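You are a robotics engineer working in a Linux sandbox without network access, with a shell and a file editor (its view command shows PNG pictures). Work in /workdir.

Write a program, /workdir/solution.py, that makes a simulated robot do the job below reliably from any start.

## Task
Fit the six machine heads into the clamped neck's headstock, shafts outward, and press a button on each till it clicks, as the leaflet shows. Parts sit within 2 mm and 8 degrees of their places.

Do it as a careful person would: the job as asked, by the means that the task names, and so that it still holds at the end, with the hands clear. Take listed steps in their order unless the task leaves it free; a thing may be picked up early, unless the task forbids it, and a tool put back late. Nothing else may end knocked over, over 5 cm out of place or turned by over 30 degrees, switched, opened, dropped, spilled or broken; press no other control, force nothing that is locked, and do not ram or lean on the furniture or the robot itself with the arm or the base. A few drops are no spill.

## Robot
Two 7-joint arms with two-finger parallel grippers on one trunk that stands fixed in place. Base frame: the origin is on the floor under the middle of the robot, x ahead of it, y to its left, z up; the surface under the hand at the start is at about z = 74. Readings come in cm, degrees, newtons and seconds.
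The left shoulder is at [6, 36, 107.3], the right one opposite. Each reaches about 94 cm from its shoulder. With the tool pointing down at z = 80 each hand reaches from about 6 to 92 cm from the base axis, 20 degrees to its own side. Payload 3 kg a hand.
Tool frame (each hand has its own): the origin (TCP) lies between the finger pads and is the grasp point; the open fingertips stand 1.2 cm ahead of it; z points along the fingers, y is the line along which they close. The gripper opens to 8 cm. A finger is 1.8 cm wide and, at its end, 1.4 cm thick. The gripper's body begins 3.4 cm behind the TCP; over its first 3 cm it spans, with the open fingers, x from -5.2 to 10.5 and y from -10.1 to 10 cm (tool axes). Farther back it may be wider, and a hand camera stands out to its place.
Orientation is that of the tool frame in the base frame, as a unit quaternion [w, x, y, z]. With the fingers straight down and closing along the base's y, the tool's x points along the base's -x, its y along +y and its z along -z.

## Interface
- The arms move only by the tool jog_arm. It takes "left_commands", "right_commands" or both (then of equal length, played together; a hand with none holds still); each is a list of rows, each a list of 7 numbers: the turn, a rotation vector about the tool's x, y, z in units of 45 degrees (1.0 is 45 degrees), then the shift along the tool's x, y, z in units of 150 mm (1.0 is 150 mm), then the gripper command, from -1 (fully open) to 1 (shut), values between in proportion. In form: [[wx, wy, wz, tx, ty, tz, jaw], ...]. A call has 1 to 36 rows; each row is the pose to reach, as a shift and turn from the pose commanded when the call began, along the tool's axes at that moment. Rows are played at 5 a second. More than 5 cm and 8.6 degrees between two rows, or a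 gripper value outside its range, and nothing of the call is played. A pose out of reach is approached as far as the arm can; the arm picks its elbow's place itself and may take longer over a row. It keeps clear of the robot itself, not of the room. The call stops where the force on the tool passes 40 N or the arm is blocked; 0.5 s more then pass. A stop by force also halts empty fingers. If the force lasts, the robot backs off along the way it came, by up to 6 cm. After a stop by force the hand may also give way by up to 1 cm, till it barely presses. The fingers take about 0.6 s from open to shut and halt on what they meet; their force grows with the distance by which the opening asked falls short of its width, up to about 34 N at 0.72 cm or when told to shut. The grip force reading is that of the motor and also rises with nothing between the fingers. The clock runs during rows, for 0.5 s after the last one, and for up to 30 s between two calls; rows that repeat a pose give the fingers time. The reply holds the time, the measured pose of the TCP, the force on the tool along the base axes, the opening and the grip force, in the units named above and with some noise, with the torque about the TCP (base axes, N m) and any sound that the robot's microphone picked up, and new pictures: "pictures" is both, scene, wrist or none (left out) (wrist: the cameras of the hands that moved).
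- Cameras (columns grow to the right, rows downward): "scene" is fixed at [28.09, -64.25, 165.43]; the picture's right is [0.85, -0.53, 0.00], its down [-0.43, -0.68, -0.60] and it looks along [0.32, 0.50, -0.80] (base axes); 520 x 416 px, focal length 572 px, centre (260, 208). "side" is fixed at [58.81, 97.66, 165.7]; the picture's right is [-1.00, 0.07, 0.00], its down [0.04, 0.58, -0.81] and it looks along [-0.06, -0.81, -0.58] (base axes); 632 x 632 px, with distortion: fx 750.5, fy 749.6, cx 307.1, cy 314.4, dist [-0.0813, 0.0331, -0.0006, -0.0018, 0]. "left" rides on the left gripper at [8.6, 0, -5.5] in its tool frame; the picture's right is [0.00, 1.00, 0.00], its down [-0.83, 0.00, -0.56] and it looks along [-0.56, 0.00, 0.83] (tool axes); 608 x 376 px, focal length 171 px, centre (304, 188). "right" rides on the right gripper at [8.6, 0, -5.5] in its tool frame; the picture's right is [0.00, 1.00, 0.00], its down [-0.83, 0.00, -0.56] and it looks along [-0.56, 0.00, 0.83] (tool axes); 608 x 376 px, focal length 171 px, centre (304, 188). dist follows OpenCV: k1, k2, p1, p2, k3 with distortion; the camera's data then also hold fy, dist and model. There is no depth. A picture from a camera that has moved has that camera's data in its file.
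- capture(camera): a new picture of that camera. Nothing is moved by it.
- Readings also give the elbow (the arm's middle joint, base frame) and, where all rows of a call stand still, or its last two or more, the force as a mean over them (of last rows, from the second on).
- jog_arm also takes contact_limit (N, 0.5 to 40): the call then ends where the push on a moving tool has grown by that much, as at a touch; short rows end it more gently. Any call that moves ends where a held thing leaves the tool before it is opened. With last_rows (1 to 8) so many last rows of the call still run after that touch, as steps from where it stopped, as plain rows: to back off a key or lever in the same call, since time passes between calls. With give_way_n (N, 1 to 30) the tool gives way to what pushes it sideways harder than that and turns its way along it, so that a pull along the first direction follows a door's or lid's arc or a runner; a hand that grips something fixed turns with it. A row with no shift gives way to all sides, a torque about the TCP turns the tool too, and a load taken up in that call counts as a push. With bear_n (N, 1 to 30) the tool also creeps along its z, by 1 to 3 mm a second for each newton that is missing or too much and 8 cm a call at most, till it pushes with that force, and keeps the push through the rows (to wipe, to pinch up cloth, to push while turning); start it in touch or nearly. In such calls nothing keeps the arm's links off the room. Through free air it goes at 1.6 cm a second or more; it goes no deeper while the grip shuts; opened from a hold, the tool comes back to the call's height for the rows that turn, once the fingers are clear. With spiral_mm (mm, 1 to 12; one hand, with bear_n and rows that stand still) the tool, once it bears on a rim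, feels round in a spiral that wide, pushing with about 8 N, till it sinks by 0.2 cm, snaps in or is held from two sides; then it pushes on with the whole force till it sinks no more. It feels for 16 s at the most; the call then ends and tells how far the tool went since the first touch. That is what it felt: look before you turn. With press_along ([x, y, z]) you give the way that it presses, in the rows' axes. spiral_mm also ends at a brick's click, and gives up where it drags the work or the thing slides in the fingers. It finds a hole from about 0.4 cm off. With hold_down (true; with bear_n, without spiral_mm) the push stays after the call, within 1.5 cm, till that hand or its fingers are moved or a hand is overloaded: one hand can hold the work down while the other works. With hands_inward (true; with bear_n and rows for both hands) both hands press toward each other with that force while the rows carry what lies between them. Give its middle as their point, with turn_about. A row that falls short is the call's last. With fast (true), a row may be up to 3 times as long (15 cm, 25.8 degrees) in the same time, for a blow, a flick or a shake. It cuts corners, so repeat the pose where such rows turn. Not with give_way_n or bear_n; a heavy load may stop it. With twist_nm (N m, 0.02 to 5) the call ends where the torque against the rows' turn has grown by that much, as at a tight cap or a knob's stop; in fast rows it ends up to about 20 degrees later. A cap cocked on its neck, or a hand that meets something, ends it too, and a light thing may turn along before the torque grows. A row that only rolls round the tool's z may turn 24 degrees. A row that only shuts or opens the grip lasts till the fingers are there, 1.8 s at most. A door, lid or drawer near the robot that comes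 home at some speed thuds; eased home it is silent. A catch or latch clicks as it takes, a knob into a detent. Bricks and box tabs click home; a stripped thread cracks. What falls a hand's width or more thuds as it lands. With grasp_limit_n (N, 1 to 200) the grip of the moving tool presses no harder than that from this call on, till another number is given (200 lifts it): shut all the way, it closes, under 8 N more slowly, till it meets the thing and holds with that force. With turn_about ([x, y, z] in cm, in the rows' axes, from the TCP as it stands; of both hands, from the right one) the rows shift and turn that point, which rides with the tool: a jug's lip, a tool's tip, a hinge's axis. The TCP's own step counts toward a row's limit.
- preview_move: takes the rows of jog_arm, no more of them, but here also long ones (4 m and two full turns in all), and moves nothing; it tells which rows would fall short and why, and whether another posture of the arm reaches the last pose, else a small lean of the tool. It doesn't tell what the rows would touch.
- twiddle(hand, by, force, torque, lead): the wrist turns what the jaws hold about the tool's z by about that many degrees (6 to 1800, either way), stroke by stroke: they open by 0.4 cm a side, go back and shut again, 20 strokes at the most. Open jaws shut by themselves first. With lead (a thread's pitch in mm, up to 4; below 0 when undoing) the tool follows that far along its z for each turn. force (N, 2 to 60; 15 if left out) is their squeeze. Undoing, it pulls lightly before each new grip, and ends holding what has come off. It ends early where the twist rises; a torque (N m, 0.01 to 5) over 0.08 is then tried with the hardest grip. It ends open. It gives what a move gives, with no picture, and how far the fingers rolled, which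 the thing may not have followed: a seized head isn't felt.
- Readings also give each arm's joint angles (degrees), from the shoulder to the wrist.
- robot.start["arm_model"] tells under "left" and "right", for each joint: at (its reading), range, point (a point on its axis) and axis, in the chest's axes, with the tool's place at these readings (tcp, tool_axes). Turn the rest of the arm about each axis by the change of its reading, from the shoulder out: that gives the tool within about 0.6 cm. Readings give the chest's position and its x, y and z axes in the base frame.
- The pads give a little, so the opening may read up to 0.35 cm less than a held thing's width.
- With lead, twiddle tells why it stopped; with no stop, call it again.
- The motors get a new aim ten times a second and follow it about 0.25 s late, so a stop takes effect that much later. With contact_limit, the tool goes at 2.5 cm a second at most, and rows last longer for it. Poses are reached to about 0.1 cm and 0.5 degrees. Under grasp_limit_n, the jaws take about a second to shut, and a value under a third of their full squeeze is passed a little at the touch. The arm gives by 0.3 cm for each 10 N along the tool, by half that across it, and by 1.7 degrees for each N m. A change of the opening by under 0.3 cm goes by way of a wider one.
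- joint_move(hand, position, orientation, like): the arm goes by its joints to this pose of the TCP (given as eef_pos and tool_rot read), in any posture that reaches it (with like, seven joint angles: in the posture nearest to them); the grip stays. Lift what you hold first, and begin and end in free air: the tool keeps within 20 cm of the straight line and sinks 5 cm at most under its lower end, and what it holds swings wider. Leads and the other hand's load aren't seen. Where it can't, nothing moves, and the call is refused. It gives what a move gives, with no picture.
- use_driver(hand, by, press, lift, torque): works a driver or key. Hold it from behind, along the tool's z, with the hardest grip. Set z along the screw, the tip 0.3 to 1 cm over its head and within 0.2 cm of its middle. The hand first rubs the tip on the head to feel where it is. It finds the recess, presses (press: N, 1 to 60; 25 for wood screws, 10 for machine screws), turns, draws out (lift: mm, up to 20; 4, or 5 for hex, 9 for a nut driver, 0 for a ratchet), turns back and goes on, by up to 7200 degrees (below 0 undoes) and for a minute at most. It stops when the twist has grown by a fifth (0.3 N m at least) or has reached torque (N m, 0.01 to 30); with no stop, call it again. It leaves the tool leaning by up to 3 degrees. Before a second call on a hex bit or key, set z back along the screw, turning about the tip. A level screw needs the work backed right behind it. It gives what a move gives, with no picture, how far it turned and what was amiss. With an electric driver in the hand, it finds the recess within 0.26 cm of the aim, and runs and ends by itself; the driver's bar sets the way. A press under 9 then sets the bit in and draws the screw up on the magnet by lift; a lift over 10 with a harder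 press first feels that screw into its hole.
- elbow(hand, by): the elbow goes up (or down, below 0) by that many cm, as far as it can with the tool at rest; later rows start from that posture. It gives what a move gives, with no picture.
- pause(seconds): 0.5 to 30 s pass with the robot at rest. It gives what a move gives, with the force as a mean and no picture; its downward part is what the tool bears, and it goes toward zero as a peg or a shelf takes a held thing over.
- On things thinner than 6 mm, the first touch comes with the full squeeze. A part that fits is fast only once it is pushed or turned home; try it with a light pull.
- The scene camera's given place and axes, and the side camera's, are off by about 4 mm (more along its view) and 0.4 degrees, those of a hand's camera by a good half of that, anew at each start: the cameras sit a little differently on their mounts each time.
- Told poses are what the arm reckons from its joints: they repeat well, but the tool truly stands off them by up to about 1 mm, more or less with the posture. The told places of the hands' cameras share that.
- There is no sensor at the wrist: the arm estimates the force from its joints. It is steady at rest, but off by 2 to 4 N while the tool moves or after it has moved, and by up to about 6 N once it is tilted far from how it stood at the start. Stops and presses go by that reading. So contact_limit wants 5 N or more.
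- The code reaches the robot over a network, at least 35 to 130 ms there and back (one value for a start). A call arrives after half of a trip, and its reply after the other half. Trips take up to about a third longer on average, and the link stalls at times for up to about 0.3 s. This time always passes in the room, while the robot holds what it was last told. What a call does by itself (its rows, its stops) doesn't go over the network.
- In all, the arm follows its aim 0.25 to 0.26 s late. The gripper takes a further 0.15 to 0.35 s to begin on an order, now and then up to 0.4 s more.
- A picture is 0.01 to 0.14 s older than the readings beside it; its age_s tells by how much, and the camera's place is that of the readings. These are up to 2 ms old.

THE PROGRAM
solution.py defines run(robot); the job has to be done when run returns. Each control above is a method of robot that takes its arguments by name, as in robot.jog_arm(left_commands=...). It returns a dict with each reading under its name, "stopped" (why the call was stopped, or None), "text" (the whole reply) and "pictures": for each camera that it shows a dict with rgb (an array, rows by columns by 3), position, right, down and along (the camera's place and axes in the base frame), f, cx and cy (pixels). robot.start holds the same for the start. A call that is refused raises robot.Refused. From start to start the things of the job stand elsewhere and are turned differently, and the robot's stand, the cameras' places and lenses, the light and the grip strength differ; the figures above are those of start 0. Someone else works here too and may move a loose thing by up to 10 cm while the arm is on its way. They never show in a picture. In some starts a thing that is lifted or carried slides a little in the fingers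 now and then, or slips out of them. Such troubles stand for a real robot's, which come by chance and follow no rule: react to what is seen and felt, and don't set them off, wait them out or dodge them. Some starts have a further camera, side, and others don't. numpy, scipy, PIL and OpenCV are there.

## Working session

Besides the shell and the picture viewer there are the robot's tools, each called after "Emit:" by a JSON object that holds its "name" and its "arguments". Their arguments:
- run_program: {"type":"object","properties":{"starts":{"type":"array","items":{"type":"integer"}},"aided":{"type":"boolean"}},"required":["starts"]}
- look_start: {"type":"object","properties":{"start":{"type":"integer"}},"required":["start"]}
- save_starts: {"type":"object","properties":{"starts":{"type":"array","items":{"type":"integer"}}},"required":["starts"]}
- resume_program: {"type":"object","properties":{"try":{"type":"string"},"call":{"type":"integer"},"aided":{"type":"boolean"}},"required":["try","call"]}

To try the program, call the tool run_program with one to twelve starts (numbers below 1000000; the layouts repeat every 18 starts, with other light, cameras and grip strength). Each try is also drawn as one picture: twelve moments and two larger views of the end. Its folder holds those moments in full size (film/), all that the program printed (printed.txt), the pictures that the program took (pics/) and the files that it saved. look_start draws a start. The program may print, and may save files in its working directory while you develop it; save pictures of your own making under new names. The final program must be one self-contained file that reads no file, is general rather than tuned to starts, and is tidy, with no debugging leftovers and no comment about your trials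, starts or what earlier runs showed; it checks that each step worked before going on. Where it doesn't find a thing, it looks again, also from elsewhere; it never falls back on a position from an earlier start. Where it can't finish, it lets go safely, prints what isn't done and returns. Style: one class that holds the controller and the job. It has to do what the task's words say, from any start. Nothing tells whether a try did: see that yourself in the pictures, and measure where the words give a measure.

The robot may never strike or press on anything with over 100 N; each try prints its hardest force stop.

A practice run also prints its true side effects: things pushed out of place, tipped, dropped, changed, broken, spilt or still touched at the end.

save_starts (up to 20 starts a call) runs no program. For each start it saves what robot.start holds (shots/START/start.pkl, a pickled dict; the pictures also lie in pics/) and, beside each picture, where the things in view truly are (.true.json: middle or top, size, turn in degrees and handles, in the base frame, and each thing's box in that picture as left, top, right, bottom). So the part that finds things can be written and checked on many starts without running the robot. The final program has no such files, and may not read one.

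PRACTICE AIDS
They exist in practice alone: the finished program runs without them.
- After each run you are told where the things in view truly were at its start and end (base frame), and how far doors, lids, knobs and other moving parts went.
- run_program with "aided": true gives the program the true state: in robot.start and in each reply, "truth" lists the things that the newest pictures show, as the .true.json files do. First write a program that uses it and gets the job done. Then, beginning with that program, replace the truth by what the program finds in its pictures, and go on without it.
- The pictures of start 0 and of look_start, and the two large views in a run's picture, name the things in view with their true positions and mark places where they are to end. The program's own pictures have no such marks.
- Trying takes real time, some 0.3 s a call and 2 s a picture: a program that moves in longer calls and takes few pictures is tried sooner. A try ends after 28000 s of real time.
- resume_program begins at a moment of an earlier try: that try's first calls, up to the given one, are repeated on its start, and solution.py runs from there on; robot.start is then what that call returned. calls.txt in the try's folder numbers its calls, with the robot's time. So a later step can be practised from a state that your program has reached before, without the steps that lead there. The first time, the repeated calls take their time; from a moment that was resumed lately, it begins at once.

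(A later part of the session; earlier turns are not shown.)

```bash
cd /workdir && wc -l src/job.py && sed -n 1,330p src/job.py
```

```text
1041 src/job.py
"""Fits six machine heads into a headstock and presses a button on each.

The left arm does the work, guided by its hand camera. Lengths are in cm and
angles in degrees. A "frame" is a rotation matrix with z up; its x runs along
a head's shaft, from a button's collar to its back, or, for the hand, away from
the camera.
"""
import re
from contextlib import suppress
from itertools import permutations, product
from types import SimpleNamespace

import cv2
import numpy as np
from numpy.linalg import norm
from scipy.optimize import least_squares
from scipy.spatial import ConvexHull
from scipy.spatial.transform import Rotation
from scipy.stats import qmc

X, Y, Z = np.eye(3)
DOWN = np.diag([-1.0, 1.0, -1.0])  # tool axes of an upright frame
SAMPLES = np.vstack([np.zeros(6), 2 * qmc.Halton(6, scramble=False).random(2500) - 1])


def upright(yaw, pitch=0.0, roll=0.0):
    return Rotation.from_euler("ZYX", [yaw, pitch, roll], degrees=True).as_matrix()


def angles(frame):
    """Yaw, pitch and roll, with the yaw in the range that the left wrist can turn through."""
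    yaw, pitch, roll = Rotation.from_matrix(frame).as_euler("ZYX", degrees=True)
    return np.array([(yaw + 250) % 360 - 250, pitch, roll])


def solid(points):
    points = np.array(points, float)
    return SimpleNamespace(points=points, planes=np.unique(ConvexHull(points).equations.round(5), axis=0))


def rod(axis, stations, height=0.0):
    """A round solid; stations are pairs of a place along the axis and a radius."""
    turn = np.linspace(0, 2 * np.pi, 24, endpoint=False)
    ring = np.outer(np.cos(turn), np.roll(axis, 1)) + np.outer(np.sin(turn), np.roll(axis, 2))
    return solid(np.vstack([height * Z + at * axis + radius * ring for at, radius in stations]))


def slab(corners, low, high):
    return solid([(x, side * y, z) for x, y in corners for side in (1, -1) for z in (low, high)])


# Heights are counted from the headstock's top face.
TABLE, DRILLED_BLOCK, GROOVED_BLOCK, CRUISE = -6.2, -3.0, -4.4, 8.0
HOLES = np.array([(side * 2.3, row * 4.0, 0.0) for side in (1, -1) for row in (-1, 0, 1)])

# A head's origin is where its post leaves the housing.
SHAFT_HEIGHT, SHAFT_STOP, SHAFT_END, POST_LENGTH = 0.7, 2.33, 3.33, 2.6
HEAD_TOP = [rod(Z, [(1.08, 0.97), (1.27, 0.65), (1.35, 0.2)]),
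            slab([(-1.55, 0.355), (-0.6, 0.355)], 0.0, 0.29),
            rod(X, [(-1.12, 0.445), (-0.6, 0.445)], SHAFT_HEIGHT),
            rod(X, [(0.6, 0.445), (1.86, 0.445)], SHAFT_HEIGHT),
            rod(X, [(1.5, 0.33), (SHAFT_STOP, 0.33)], SHAFT_HEIGHT),
            rod(X, [(2.0, 0.19), (SHAFT_END, 0.19)], SHAFT_HEIGHT)]
HEAD = HEAD_TOP + [rod(Z, [(0.0, 0.95), (1.05, 0.95)]),
                   rod(Z, [(0.0, 0.48), (-1.03, 0.48), (-1.28, 0.3)]),
                   rod(Z, [(-1.0, 0.3), (-POST_LENGTH, 0.3)])]

# A button's origin is the mouth of its bore; in an upright frame it stands on its edge.
BUTTON_LENGTH, BUTTON_MIDDLE, BUTTON_RADIUS = 2.2, 1.38, 1.07
BUTTON = [solid([(x, y, side * z) for y in (-0.4, 0.4) for side in (1, -1) for x, z in
                 [(0.58, 0.4), (0.81, BUTTON_RADIUS), (1.87, BUTTON_RADIUS), (2.1, 0.97), (BUTTON_LENGTH, 0.82)]]),
          rod(X, [(0.0, 0.4), (0.7, 0.4)]),
          rod(X, [(-0.03, 0.2), (-0.02, 0.2)])]
BUTTON_CORNERS = np.vstack([body.points for body in BUTTON])

# The hand, in its upright frame: one finger from its pad outward, and the underside of the body.
FINGER_TIP, FINGER_SIDE, FINGER_THICK = 1.25, 0.9, 1.4
FINGER = [solid([(x, y, z) for z, *ys in part for y in ys for x in (-FINGER_SIDE, FINGER_SIDE)])
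          for part in ([(-FINGER_TIP, 0, 1.45), (0.9, 0, 1.9)], [(0, 0.9, 1.7), (3.4, 1.3, 4.6)])]
FINGER_SKIN = np.array([(x, y, z) for z, *ys in ((-FINGER_TIP, 0, 1.45), (-0.2, 0, 1.7), (0.9, 0, 2.5), (2.2, 0.9, 3.6))
                        for y in np.linspace(*ys, 3) for x in np.linspace(-FINGER_SIDE, FINGER_SIDE, 5)])
BODY_PROFILE = [(-3.2, 8), (-2.6, 5.5), (-2.1, 3.4), (0, 3.4), (2.1, 3.4), (2.6, 5.5), (3.2, 8)]
CAMERA_PROFILE = [(-10.8, 6.6), (-9.6, 4.6), (-8.4, 5.2), (-7.2, 5.8), (3.6, 4.3), (5.3, 4.3), (5.3, 7)]
UNDERSIDE = np.array([(x, y, z) for x, z in BODY_PROFILE for y in np.linspace(-10, 10, 15)]
                     + [(x, y, z) for x, z in CAMERA_PROFILE for y in (-1.7, 0, 1.7)])

# A plan lists boxes as seen from above: x, y, half length, half width, rounding, height of the top.
NECK_PLAN = [(0, -30, 5.0, 38.9, 0, -5.0), (0, 0, 3.8, 7.9, 0, 0), (0, -12, 2.7, 4, 0, 1.5), (0, -38, 4.6, 23, 0, 3.5)]
CLAMP_SCREWS = np.array([(3.7, 7.5, -5.0), (-3.7, 7.5, -5.0), (3.0, -22.4, 3.0), (-3.0, -22.4, 3.0)])

# The kinds of loose part. lift is the origin's height over the top of its block, which is at floor.
HEADS = SimpleNamespace(name="head", solids=HEAD_TOP, floor=DRILLED_BLOCK, lift=0.0, glint=1.0, middle=0.4,
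                        plan=[(0, 0, 0, 0, 0.95, 1.35), (0.3, 0, 1.4, 0, 0.45, 1.15), (2.4, 0, 0.7, 0, 0.3, 1.0)],
                        block=[(0.5, 0, 7.0, 8.0, 0.3, 0)], rows=6.8, across=True, yaw=0.0,
                        opening=3.4, widths=(1.4, 2.2), release=2.6, sure=0.38)
BUTTONS = SimpleNamespace(name="button", solids=BUTTON, floor=GROOVED_BLOCK, lift=0.5, glint=0.5, middle=1.2,
                          plan=[(1.1, 0, 1.1, 0.4, 0, BUTTON_RADIUS)],
                          block=[(0, 0, 8.0, 4.5, 0.3, 0)], rows=5.2, across=False, yaw=-90.0,
                          opening=2.2, widths=(0.5, 1.0), release=2.0, sure=0.58)
FLAT_BUTTONS = SimpleNamespace(name="button", solids=[solid(body.points @ upright(0, 0, 90)) for body in BUTTON],
                               lift=0.4, middle=1.2, plan=[(1.4, 0, 0.8, BUTTON_RADIUS, 0, 0.4)],
                               opening=3.4, widths=(1.8, 2.4), release=2.55, sure=0.55)

FIRM_PUSH = 0.4  # how far the fingers aim past the back of a button that is home
PATIENCE = 7  # setbacks at one seat before it is given up


def part_at(kind, origin, frame):
    return SimpleNamespace(kind=kind, origin=origin, frame=frame)


class Setback(Exception):
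    """A step did not work; it can be tried again."""


class MachineHeadJob:
    def __init__(self, robot):
        self.robot = robot
        self.take(robot.start)
        self.shoulder = np.array(robot.start["chest position"]) + (6.0, 36.0, 0.0)
        self.opening = 8.0
        self.mount = np.zeros(6)
        self.centre, self.neck = None, None
        self.seats = []
        self.blocks = {}
        self.stock = {"head": [], "button": []}
        self.emptied = []
        self.overviews = []
        self.held = None
        self.lost_at = None
        self.examined = []
        self.clicked = False

    # ------------------------------------------------------------------ moving

    def take(self, reply):
        self.reply = reply
        self.place, self.frame = self.pose_of("left")
        return reply

    def pose_of(self, hand):
        w, x, y, z = self.reply[hand + "_tool_rot"]
        return np.array(self.reply[hand + "_eef_pos"], float), Rotation.from_quat([x, y, z, w]).as_matrix() @ DOWN

    def jog(self, rows, hand="left", **limits):
        jaw = 1 - self.opening / 4 if hand == "left" else -1.0
        try:
            self.take(self.robot.jog_arm(**{hand + "_commands": [[*map(float, row), jaw] for row in rows]}, **limits))
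        except self.robot.Refused as refusal:
            raise Setback(f"a move was refused: {refusal}") from refusal
        for sound in re.findall(r"\b(snap|pop)\b", self.reply["text"]):
            self.clicked = sound == "snap"
        if self.held and self.reply["left_opening"] < 0.3:
            self.held, self.lost_at = None, self.place
            raise Setback("the part slipped out of the fingers")
        if self.reply["stopped"] and "contact_limit" not in limits:
            raise Setback(f"the arm was stopped: {self.reply['stopped']}")

    def move(self, *stops, hand="left", **limits):
        """Passes through stops of (place, frame, cm per row); returns how far it ends from the last."""
        place, frame = self.pose_of(hand)
        turn, track = angles(frame), []
        for goal, goal_frame, step in stops:
            aim = angles(goal_frame)
            count = int(max(norm(goal - place) / step, norm(aim - turn) / 7.5)) + 1
            track += [(place + (goal - place) * k, upright(*(turn + (aim - turn) * k)))
                      for k in np.arange(1, count + 1) / count]
            place, turn = goal, aim
        track.append(track[-1])
        while track:
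            here, frame = self.pose_of(hand)
            tool, rows = frame @ DOWN, []
            while track and len(rows) < 36:
                rotation = Rotation.from_matrix(tool.T @ track[0][1] @ DOWN).as_rotvec(degrees=True)
                if norm(rotation) > 160:
                    break
                rows.append([*rotation / 45, *tool.T @ (track.pop(0)[0] - here) / 15])
            self.jog(rows, hand, **limits)
            if self.reply["stopped"] or track and norm(self.pose_of(hand)[0] - here - tool @ rows[-1][3:] * 15) > 0.8:
                break
        return norm(place - self.pose_of(hand)[0])

    def settle(self, place, frame, within=0.04):
        for _ in range(3):
            if self.move((place, frame, 1.0)) < within:
                break

    def shift(self, by, step=1.0, **limits):
        self.move((self.place + by, self.frame, step), **limits)

    def set_fingers(self, opening):
        """Opens to that width; 0 shuts with the full grip."""
        self.opening = opening
        if opening:
            self.held = None
        self.jog([np.zeros(6)] * 2)

    def travel(self, place, frame, over=0.0):
        """Goes up, across and down. Longer ways lead over everything at cruising height, and the hand
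        turns only on the robot's side of the neck, where it is clear of the leaflet."""
        far = norm((place - self.place)[:2]) > 6 or abs(angles(frame) - angles(self.frame))[0] > 20
        level = self.centre[2] + CRUISE if far else max(self.place[2], place[2] + over)
        ends = [np.r_[p[:2], max(p[2], level)] for p in (self.place, place)]
        step, lane = 1.0, []
        if far:
            step, outward = 3.0, self.neck[:, 0]
            lane = [(end - outward * max((end - self.centre) @ outward + 2, 0), turn, 4.0)
                    for end, turn in zip(ends, (self.frame, frame))]
        goal = (place, frame, min(step, 2.5))
        miss = self.move((ends[0], self.frame, step), *lane, (ends[1], frame, step + 1), goal)
        if miss > 0.5 and self.move(goal) > 1.0:
            raise Setback("a pose is out of reach")

    def known_parts(self):
        """The parts that are fitted, and those that wait in their blocks."""
        parts = self.stock["head"] + self.stock["button"]
        parts += [part_at(HEADS, seat.origin, seat.frame) for seat in self.seats if seat.head]
        return parts + [part_at(FLAT_BUTTONS, seat.origin + seat.frame @ (SHAFT_STOP, 0, SHAFT_HEIGHT), seat.frame)
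                        for seat in self.seats if seat.threaded]

    def headroom(self, points, gap):
        """How far the points could all sink before one meets something that is within gap of it sideways."""
        things = [(self.centre, self.neck, NECK_PLAN)]
        things += [(block.origin, block.frame, block.kind.block) for block in self.blocks.values()]
        things += [(part.origin, part.frame, part.kind.plan) for part in self.known_parts()]
        origins, frames, boxes = map(np.array, zip(*[(*pose, box) for *pose, plan in things for box in plan]))
        local = (points - origins[:, None]) @ frames
        outside = norm((abs(local[..., :2] - boxes[:, None, :2]) - boxes[:, None, 2:4]).clip(0), axis=2)
        heights = (local[..., 2] - boxes[:, 5:])[outside <= boxes[:, 4:5] + gap]
        return heights.min(initial=points[:, 2].min() - self.centre[2] - TABLE)

    def slack(self, place, frame):
        """How much reach the left arm has to spare at this pose."""
        wrist = place + 20.7 * frame[:, 2] - self.shoulder
        radial = wrist - frame[:, 2] * (wrist @ frame[:, 2])
        return 70.4 - norm(wrist - 8.8 * radial / norm(radial))

    def margin(self, place, frame):
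        """Zero if the arm reaches this pose with ease and the hand's body is clear; below zero if not."""
        return min(self.slack(place, frame), 3 * (self.headroom(place + UNDERSIDE @ frame.T, 0.5) - 0.3), 0.0)

    def within_reach(self, place, frame):
        """Draws a viewpoint toward the shoulder till the hand can take it."""
        for _ in range(30):
            if self.margin(place, frame) == 0 and self.clear_of_leaflet(place, frame):
                break
            place = place + (self.shoulder - place) / 80
        return place, frame

    def lean(self, pose, pitches, rolls=(0,), then=lambda pitch: 0.0):
        """Of the poses pose(pitch, roll), the least leaning one that the hand can take, and its margin."""
        options = []
        for pitch in pitches:
            later = then(pitch)
            for roll in rolls:
                place, frame = pose(pitch, roll)
                margin = self.margin(place, frame) + later
                options.append((30 * margin - abs(pitch) - 1.5 * abs(roll), place, frame, margin))
        return max(options, key=lambda option: option[0])[1:]

    @staticmethod
    def finger_drop(frame, opening):
        """How far the lowest corner of the fingertips lies under the TCP."""
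        return abs(frame[2]) @ (FINGER_SIDE, opening / 2 + FINGER_THICK, FINGER_TIP)

    # ------------------------------------------------------------------ seeing

    def look(self):
        picture = self.robot.capture(camera="left")["pictures"]["left"]
        axes = Rotation.from_matrix(np.stack([picture[k] for k in ("right", "down", "along")], 1)).as_matrix()
        view = SimpleNamespace(rgb=picture["rgb"].astype(np.float32), f=picture["f"],
                               centre=np.array([picture["cx"], picture["cy"]]) - 0.5,
                               told=(np.array(picture["position"], float), axes),
                               place=self.place, frame=self.frame, opening=self.reply["left_opening"])
        # Edge maps hold the doubled angle of the gradient in brightness and hue, so either side may be the brighter.
        soft = np.dstack([cv2.GaussianBlur(11 * np.sqrt(view.rgb).mean(2), (0, 0), 0.6),
                          300 * np.diff(np.log(cv2.GaussianBlur(view.rgb, (0, 0), 1.0) + 8), axis=2)])
        gx, gy = (cv2.Sobel(soft, -1, *order, scale=1 / 8) for order in ((1, 0), (0, 1)))
        xx, yy, xy = (gx * gx).sum(2), (gy * gy).sum(2), (gx * gy).sum(2)
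        energy = (xx + yy + 16)[..., None]
        view.edges = np.dstack([xx - yy, 2 * xy]) / energy
        view.sharp = view.edges * (energy / 100) ** 0.25
        view.wide = cv2.GaussianBlur(view.sharp, (0, 0), 1.2)
        return self.mounted(view, self.mount)

    @staticmethod
    def mounted(view, mount):
        """Corrects the camera's told pose by the shift and turn of its mount."""
        eye, axes = view.told
        view.eye, view.axes = eye + axes @ mount[:3], axes @ Rotation.from_rotvec(mount[3:]).as_matrix()
        return view

    @staticmethod
    def project(view, points):
        local = (points - view.eye) @ view.axes
        return view.centre + view.f * local[..., :2] / np.maximum(local[..., 2:], 0.1)

    @staticmethod
    def sample(image, pixels, order=cv2.INTER_LINEAR):
        pixels = pixels.astype(np.float32)
        return cv2.remap(image, pixels[..., 0], pixels[..., 1], order)

    @staticmethod
    def hidden(body, points, eye, margin):
        """Which points lie in the convex body or behind it."""
        outside = points @ body.planes[:, :3].T + body.planes[:, 3] - margin
        rate = (eye - points) @ body.planes[:, :3].T
        crossing = -outside / np.where(abs(rate) < 1e-9, 1e-9, rate)
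        return np.where(rate < 0, crossing, 0).max(1).clip(0) < np.where(rate >= 0, crossing, 1).min(1)

    def in_sight(self, view, points):
        """Which points lie in the picture, hidden neither by the fingers nor by the hand's body."""
        pixels = self.project(view, points)
        seen = (pixels > 1).all(1) & (pixels < (view.rgb.shape[1] - 2, 0.855 * view.rgb.shape[0])).all(1)
        for side, part in product((1, -1), FINGER):
            ends = [(p - view.place) @ view.frame * (1, side, 1) - view.opening / 2 * Y for p in (points, view.eye)]
            seen &= ~self.hidden(part, *ends, 0.05)
        return seen

    def outline(self, view, solids, origin, frame, floor):
        """The visible outline: points in the part's frame, and the doubled angles of their normals."""
        points, normals = [], []
        for body in solids:
            pixels = self.project(view, origin + body.points @ frame.T).astype(np.float32)
            hull = cv2.convexHull(pixels, returnPoints=False)[:, 0]
            corners, sides = body.points[hull], pixels[np.roll(hull, -1)] - pixels[hull]
            run = np.r_[0, np.cumsum(norm(sides, axis=1))]
            at = np.arange(0.75, run[-1], 1.5)
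            k = np.searchsorted(run, at) - 1
            rim = corners[k] + ((at - run[k]) / np.diff(run)[k])[:, None] * (np.roll(corners, -1, 0) - corners)[k]
```

```bash
cd /workdir && sed -n 330,690p src/job.py
```

```text
            rim = corners[k] + ((at - run[k]) / np.diff(run)[k])[:, None] * (np.roll(corners, -1, 0) - corners)[k]
            seen = np.ones(len(rim), bool)
            for other in solids:
                if other is not body:
                    seen &= ~self.hidden(other, rim, (view.eye - origin) @ frame, 0.01)
            doubled = 2 * np.arctan2(sides[k, 0], -sides[k, 1])
            points.append(rim[seen])
            normals.append(np.stack([np.cos(doubled), np.sin(doubled)], 1)[seen])
        points, normals = np.vstack(points), np.vstack(normals)
        world = origin + points @ frame.T
        seen = (world[:, 2] > floor) & self.in_sight(view, world)
        return points[seen], normals[seen]

    def fit(self, views, solids, origin, frame, spread, pivot=(0, 0, 0), floor=0.0, pull=0.0, tries=1500, stages=6):
        """The pose near the given one whose outline best follows the edges in the pictures.

        spread bounds the shift along and the turn about the part's axes through pivot; pull weighs against each.
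        """
        def poses(changes):
            frames = frame @ Rotation.from_rotvec(changes[:, 3:], degrees=True).as_matrix()
            return origin + (changes[:, :3] + pivot) @ frame.T - frames @ np.array(pivot, float), frames

        def scores(edges, changes):
            origins, frames = poses(changes)
            total = np.zeros(len(changes))
            for view in views:
                points, normals = self.outline(view, solids, origins[0], frames[0], floor)
                if len(points) >= 8:
                    pixels = self.project(view, origins[:, None] + points @ frames.transpose(0, 2, 1))
                    total += (self.sample(getattr(view, edges), pixels) * normals).sum(2).mean(1)
            return total / len(views)

        spread, best = np.array(spread, float), np.zeros(6)
        for stage, width in enumerate([1, 0.35, 0.18, 0.09, 0.045, 0.02][:stages]):
            changes = np.clip(best + width * spread * SAMPLES[:200 if stage else tries], -spread, spread)
            merit = scores("wide" if stage < 2 else "sharp", changes)
            merit = merit - (pull * (changes / np.maximum(spread, 1e-9)) ** 2).sum(1)
            best = changes[merit.argmax()]
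        origins, frames = poses(best[None])
        return SimpleNamespace(origin=origins[0], frame=frames[0], change=best, merit=merit.max(),
                               score=scores("edges", best[None])[0])

    def fit_turned(self, views, solids, origin, frame, yaws, spread, pivot=(0, 0, 0), **options):
        """The best of fits begun at several turns about the part's z; a near tie goes to the lesser turn."""
        found = []
        for yaw in yaws:
            turned = frame @ upright(yaw)
            part = self.fit(views, solids, origin + (frame - turned) @ np.array(pivot, float), turned, spread, pivot,
                            **options)
            found.append((part.merit * (1 - abs(yaw) / 2250), part))
        return max(found, key=lambda option: option[0])[1]

    @staticmethod
    def nearest_in_line(view, seen, expected):
        """A picture gives no depth: the point on the line of sight that is nearest to the expected one."""
        ray = (seen - view.eye) / norm(seen - view.eye)
        return seen + ray * ((expected - seen) @ ray)

    # ------------------------------------------------------------------ the headstock

    def hole_pattern(self, view, height, half=30.0, cell=0.125):
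        """Six dark spots on red wood: their score, middle and yaw."""
        steps = np.arange(-half, half, cell)
        grid = np.stack(np.broadcast_arrays(view.place[0] + steps[:, None], view.place[1] + steps, height), -1)
        top = self.sample(view.rgb, self.project(view, grid), cv2.INTER_CUBIC)
        radius = np.hypot(*np.mgrid[-8:9, -8:9]) * cell
        inner, ring = (cv2.filter2D(top, -1, (mask / mask.sum()).astype(np.float32))
                       for mask in (radius < 0.35, (radius > 0.7) & (radius < 0.95)))
        red = np.clip((ring[..., 0] / (ring[..., 1] + 1) - 1.1) / 0.15, 0, 1)
        dark = np.sqrt(cv2.dilate(np.clip(1 - inner[..., 0] / (ring[..., 0] + 1), 0, 0.5) * red, np.ones((3, 3))))
        found = []
        for yaw in np.arange(-90.0, 90.0, 2.0):
            shifts = np.round(HOLES @ upright(yaw).T / cell).astype(int)
            total = cv2.GaussianBlur(sum(np.roll(dark, -s[:2], (0, 1)) for s in shifts) / 6, (0, 0), 0.8)
            found.append((total.max(), grid[np.unravel_index(total.argmax(), total.shape)], yaw))
        return max(found, key=lambda f: f[0])

    def hole_rim(self, view, hole, reach):
        """Pixels of a hole's rim, their outward normals, and the directions in which they lie from its middle."""
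        if reach is None:
            u, v = self.project(view, hole).astype(int)
            window = cv2.GaussianBlur(view.rgb[..., 0], (0, 0), 3)[v - 9:v + 10, u - 9:u + 10]
            row, column = np.unravel_index(window.argmin(), window.shape)
            return np.array([[u - 9.0 + column, v - 9.0 + row]] * 2), np.eye(2), np.zeros((2, 3))
        turn = np.linspace(0, 2 * np.pi, 40, endpoint=False)
        spokes = np.stack([np.cos(turn), np.sin(turn), 0 * turn], 1)
        pixels = self.project(view, hole + 0.5 * spokes)
        normals = (np.roll(pixels, -1, 0) - np.roll(pixels, 1, 0)) @ [[0, -1], [1, 0]]
        normals *= (np.sign(((pixels - pixels.mean(0)) * normals).sum(1)) / norm(normals, axis=1))[:, None]
        steps = np.arange(-reach, reach + 0.01, 0.25)
        profile = self.sample(view.rgb[..., 0], pixels[:, None] + normals[:, None] * steps[:, None], cv2.INTER_CUBIC)
        rise = profile[:, 2:] - profile[:, :-2]
        k = np.clip(rise.argmax(1), 1, rise.shape[1] - 2)
        before, peak, after = (rise[np.arange(len(k)), k + shift] for shift in (-1, 0, 1))
        bend = np.minimum(before - 2 * peak + after, -1e-6)
        offset = steps[k + 1] + 0.25 * np.clip(0.5 * (before - after) / bend, -1, 1)
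        clear = peak > 5
        return (pixels + normals * offset[:, None])[clear], normals[clear], spokes[clear]

    def adjust(self, views, centre, yaw):
        """Solves for the headstock's pose and the camera's mount together; also gives the misfit in pixels."""
        def holes(x):
            return x[:3] + HOLES @ upright(x[3]).T

        def misfit(x, rims):
            places = holes(x)
            for view in views:
                self.mounted(view, x[4:10])
            return np.concatenate([((self.project(view, places[k] + x[10] * spokes) - pixels) * normals).sum(1)
                                   for view, k, pixels, normals, spokes in rims]
                                  + [0.3 * x[4:7], 20 * x[7:10], 0.1 * (x[10:] - 0.5)])

        x = np.r_[centre, yaw, np.zeros(6), 0.5]
        for reach in (None, 4, 3, 2, 2):
            rims = []
            for view in views:
                self.mounted(view, x[4:10])
                clear = [self.in_sight(view, hole + 1.2 * np.array([X, -X, Y, -Y])).all() for hole in holes(x)]
                rims += [(view, k, *self.hole_rim(view, hole, reach)) for k, hole in enumerate(holes(x)) if clear[k]]
            result = least_squares(misfit, x, loss="soft_l1", f_scale=0.3, x_scale="jac", args=(rims,))
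            x = result.x
        return x, np.median(abs(result.fun)) if len(result.fun) > 300 else np.inf

    def find_headstock(self):
        for x, y in ((60, 8), (52, -4), (62, -10), (60, 22), (42, 8)):
            self.move((np.array([x, y, 107.0]), upright(0), 4.0))
            score, centre, yaw = self.hole_pattern(self.look(), 74.0 - TABLE)
            if score < 0.3:
                continue
            self.centre, self.neck, views = centre, upright(yaw), []
            for offset, turn, pitch in (((2, 0, 9), 0, 0), ((0, 0, 5), 0, 15), ((2, 0, 5), 0, -20),
                                        ((0, -3, 6), -90, 0), ((-4, 0, 5), -180, 0)):
                self.move((*self.within_reach(centre + self.neck @ offset, upright(yaw + turn, pitch)), 3.5))
                views.append(self.look())
            solution, misfit = self.adjust(views, centre, yaw)
            if misfit < 0.5:
                self.centre, self.neck, self.mount = solution[:3], upright(solution[3]), solution[4:10]
                self.seats = [SimpleNamespace(name=f"{'far' if hole[0] > 0 else 'near'} hole {k % 3 + 1}",
                                              origin=self.centre + self.neck @ hole,
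                                              frame=self.neck @ upright(0 if hole[0] > 0 else 180),
                                              head=False, threaded=False, button=False, setbacks=0)
                              for k, hole in enumerate(HOLES)]
                return
            self.shift((107.0 - self.place[2]) * Z, 4.0)
        raise Setback("the headstock was not found")

    # ------------------------------------------------------------------ the loose parts

    def pale_spots(self, view, height):
        """Where small pale things lie, if they are at that height; the known parts are left out."""
        pale = cv2.GaussianBlur(view.rgb[..., [0, 2]].min(2), (0, 0), 1.0)
        size = int(3.5 * view.f / (view.eye[2] - height)) | 1
        ground = cv2.morphologyEx(pale, cv2.MORPH_OPEN, np.ones((size, size), np.uint8))
        around = cv2.medianBlur(pale.astype(np.uint8), size + 8)
        view.dull = np.float32(around < 1.5 * np.percentile(around[:len(around) // 2], 40))
        mask = np.uint8((pale > 1.45 * around + 10) & (pale > ground + 25))
        known = np.zeros_like(mask)
        for part in self.known_parts():
            for body in part.kind.solids:
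                pixels = self.project(view, part.origin + body.points @ part.frame.T)
                cv2.fillConvexPoly(known, cv2.convexHull(pixels.round().astype(np.int32)), 1)
        mask[cv2.dilate(known, np.ones((7, 7))) > 0] = 0
        mask = cv2.morphologyEx(mask, cv2.MORPH_CLOSE, np.ones((size // 4 | 1,) * 2, np.uint8))
        _, _, stats, middles = cv2.connectedComponentsWithStats(mask)
        spots = []
        for pixel, area in zip(middles[1:], stats[1:, cv2.CC_STAT_AREA]):
            ray = view.axes @ np.r_[(pixel - view.centre) / view.f, 1]
            depth = (height - view.eye[2]) / ray[2]
            if 0 < depth < 70 and 0.4 < area * (depth / view.f) ** 2 < 9:
                spots.append(view.eye + depth * ray)
        return [spot for spot in spots if self.in_sight(view, spot[None])[0]]

    def clear_of_leaflet(self, place, frame):
        """Behind the neck the hand stays over table that a picture has shown: the pale leaflet hides its own place."""
        feet = (place + UNDERSIDE @ frame.T) * (1, 1, 0) + (self.centre[2] + TABLE) * Z
        clear = (feet - self.centre) @ self.neck[:, 0] < 9.5
        for view in self.overviews:
            if not clear.all():
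                clear |= self.in_sight(view, feet) & (self.sample(view.dull, self.project(view, feet)[None])[0] > 0.5)
        return clear.all()

    @staticmethod
    def rack(kind, spots):
        """The most spots that stand in two rows of three like these parts in their block, and the parts' yaw."""
        best, spots = (0.0, [], kind.yaw), [spot * (1, 1, 0) for spot in spots]
        for first, second in permutations(spots, 2):
            if abs(norm(second - first) - 5.2) > 0.7:
                continue
            along = (second - first) / norm(second - first)
            for back, side in product((0, 1), (1, -1)):
                slots = [first + (k - back) * 5.2 * along + row * side * kind.rows * np.cross(Z, along)
                         for k in range(3) for row in range(2)]
                misses = norm(np.array(spots)[:, None] - slots, axis=2).min(1)
                merit = np.sum(np.where(misses < 1.1, 1 - 0.2 * misses, 0))
                if merit > best[0]:
                    yaw = np.degrees(np.arctan2(along[1], along[0])) + 90 * kind.across
                    best = (merit, [s for s, miss in zip(spots, misses) if miss < 1.1],
                            kind.yaw + (yaw - kind.yaw + 90) % 180 - 90)
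        return best[1:]

    def sightings(self, x, y, height=21):
        """Looks down from both sides of a place; where small pale things are, with their heights."""
        level, views = self.centre[2] + GROOVED_BLOCK, []
        station, _ = self.within_reach(self.centre + self.neck @ (min(x, 3), y - height / 4, height), self.neck)
        for side in (height / 2, 0):
            self.travel(station + side * self.neck[:, 1], self.neck)
            views.append(self.look())
        base, found = views[1].eye - views[0].eye, []
        for first, second in product(*(self.pale_spots(view, level) for view in views)):
            parallax = (first - second) @ base / (base @ base)
            if norm(first - second - parallax * base) < 0.9 and parallax > -0.5:
                found.append((first + parallax * views[0].eye) / (1 + parallax))
        self.overviews = views + self.overviews[:6]
        return [spot for spot in found if norm(spot - self.centre) < 45 and TABLE - 1 < spot[2] - self.centre[2] < 3]

    def survey(self, kind):
        """Looks over the table for the block that holds these parts, and lists them."""
        wanted = sum(not getattr(seat, kind.name) for seat in self.seats)
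        floor, best = self.centre[2] + kind.floor, ([], kind.yaw)
        self.stock[kind.name] = []
        for x, y in ((-6, 22), (-16, 22), (4, 18), (-6, 34), (-18, 6)):
            spots = [spot for spot in self.sightings(x + 6 * (kind is BUTTONS), y)
                     if abs(spot[2] - floor - kind.lift - kind.glint) < 1.3]
            best = max(best, self.rack(kind, spots), key=lambda rack: len(rack[0]))
            if len(best[0]) >= wanted:
                break
        spots, frame = [spot + floor * Z for spot in best[0]], upright(best[1])
        if len(spots) >= 5 or spots and kind.name not in self.blocks:
            local = np.array(spots) @ frame
            self.blocks[kind.name] = part_at(kind, frame @ (local.min(0) + local.max(0)) / 2, frame)
        if kind.name not in self.blocks:
            raise Setback(f"the block with the {kind.name}s was not found")
        self.stock[kind.name] = [part_at(kind, spot + frame @ (-kind.middle, 0, kind.lift), frame)
                                 for spot in sorted(spots, key=lambda spot: norm(spot - self.shoulder))]

    def grasp_pose(self, part, seat, shallow=0.0):
        """The hand's pose for taking a part, with a lean that also suits the seat, and its margin."""
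        kind, yaw = part.kind, angles(part.frame)[0]

        def pose(pitch, roll):
            frame, up = upright(yaw, pitch, roll), upright(yaw, 0, roll)[:, 2]
            if kind is HEADS:
                place = part.origin + 0.7 * part.frame[:, 2] + 0.75 * frame[:, 2]
            elif kind is BUTTONS:
                foot = part.origin + part.frame @ (BUTTON_MIDDLE, 0, -BUTTON_RADIUS)
                place = foot + (1.52 + shallow) * up + 0.6 * frame[:, 2]
            else:
                place = part.origin + BUTTON_MIDDLE * part.frame[:, 0] + 0.9 * frame[:, 2]
            short = part.origin[2] - kind.lift + 0.2 + self.finger_drop(frame, kind.opening) - place[2]
            return place + max(short, 0) * up, frame

        def at_seat(pitch):
            hold = self.hold_on(part, *pose(pitch, 0))
            if kind is HEADS:
                return self.margin(*self.hand_for(hold, seat.origin, seat.frame))
            mouth = seat.origin + seat.frame @ (SHAFT_END + 0.5, 0, SHAFT_HEIGHT)
            return self.threading_pose(hold, mouth, seat.frame)[2]

        if kind is BUTTONS:  # always leaning, as upright pads can jolt the buttons out of their grooves
            return self.lean(pose, (-18, -15, -12, -9, -7, 9, 12, 15, 18, 21), range(-12, 13, 2), at_seat)
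        return self.lean(pose, range(-18, 22, 3), then=at_seat)

    @staticmethod
    def hold_on(part, place, frame):
        """The part's pose in the hand's frame once the fingers have squared it up."""
        return SimpleNamespace(kind=part.kind, source=part, origin=(part.origin - place) @ frame * (1, 0, 1),
                               frame=upright(0, angles(part.frame)[1] - angles(frame)[1]))

    @staticmethod
    def hand_for(hold, origin, frame):
        """The hand's pose that brings the part, held like this, to this pose."""
        hand = frame @ hold.frame.T
        return origin - hand @ hold.origin, hand

    def close_look(self, guess, seat):
        """Measures a listed part's pose from beside and above it."""
        kind = guess.kind
        options = dict(pivot=kind.middle * X, floor=guess.origin[2] - kind.lift)
        for _ in range(3):
            place, frame, _ = self.grasp_pose(guess, seat)
            aside = np.copysign(7, (self.shoulder - place) @ frame[:, 1]) * upright(angles(frame)[0])[:, 1]
            self.opening = kind.opening
            self.travel(place + aside + 6.5 * Z, frame)
            views = [self.look()]
            self.move((place + 4.5 * Z, frame, 2.5))
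            views.append(self.look())
            for yaws in ((0, 180), range(-168, 180, 24))[kind is FLAT_BUTTONS:]:
                part = self.fit_turned(views, kind.solids, guess.origin, guess.frame, yaws, (1.3, 1.3, 0, 0, 0, 12),
                                       tries=2500, **options)
                if part.score > kind.sure:
                    break
            else:
                break
            if (part.frame.T @ guess.frame)[0, 0] > 0.97:
                part = self.fit(views[1:], kind.solids, part.origin, part.frame, (0.2, 0.2, 0, 0, 0, 4), **options)
                return part_at(kind, part.origin, part.frame)
            guess = part_at(kind, part.origin, part.frame)
        raise Setback(f"the {kind.name} is no longer where it was")

    def fetch(self, kind, seat):
        """Picks up the part that was lost, or else the next one from its block; False if none can be had."""
        if self.held:
            self.put_back()
        if self.lost_at is None and not self.stock[kind.name]:
            self.survey(kind)
        if self.lost_at is not None or not self.stock[kind.name]:
            self.retrieve(kind, seat)
        if self.held or not self.stock[kind.name]:
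            return bool(self.held)
        part = self.stock[kind.name].pop(0)
        try:
            part = self.close_look(part, seat)
            if part.kind is BUTTONS and self.grasp_pose(part, seat)[2] < -0.5:
                part = self.draw_nearer(part, seat)
            self.grasp(part, seat)
        except Setback:
            if part.kind is FLAT_BUTTONS:
                self.lost_at = part.origin
            else:
                self.stock[kind.name] = []
            raise
        self.emptied.append(part.origin)
        self.shift((3.2 if kind is HEADS else 1.5) * Z, 0.8)
        return True

    def draw_nearer(self, button, seat):
        """Slides a button that is hard to reach along its groove, to where one was taken before."""
        for place in self.emptied:
            ahead, aside, _ = (place - button.origin) @ button.frame
            if 2 < abs(ahead) < 6.5 and abs(aside) < 1:
                self.grasp(button, seat, shallow=0.8)
                self.shift(ahead * button.frame[:, 0] + 0.1 * Z, 0.3)
                self.let_go(3.0)
                button.origin = button.origin + ahead * button.frame[:, 0]
                return self.close_look(button, seat)
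        return button

    def grasp(self, part, seat, shallow=0.0):
        self.pinch(*self.grasp_pose(part, seat, shallow)[:2], part.kind.widths)
        self.held = self.hold_on(part, self.place, self.frame)

    def pinch(self, place, frame, widths):
        """Comes down to this pose and shuts the fingers on something of about that width."""
        opening = self.opening
        self.settle(place + 1.9 * Z, frame, 0.12)
        if self.move((place, frame, 0.4), contact_limit=9) > 0.25:
            raise Setback("the fingers met something on their way down")
        with suppress(Setback):  # after a jolt, too, the opening tells whether the part is held
            self.set_fingers(0)
        if not widths[0] < self.reply["left_opening"] < widths[1]:
            self.set_fingers(opening)
            raise Setback("the fingers missed the part")

    def let_go(self, rise):
        self.set_fingers(max(self.held.kind.release, self.reply["left_opening"] + 0.4))
        self.shift(rise * Z)

    def put_back(self):
        """Sets the held part down where it was taken."""
        source = self.held.source
        place, frame = self.hand_for(self.held, source.origin + 0.1 * Z, source.frame)
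```

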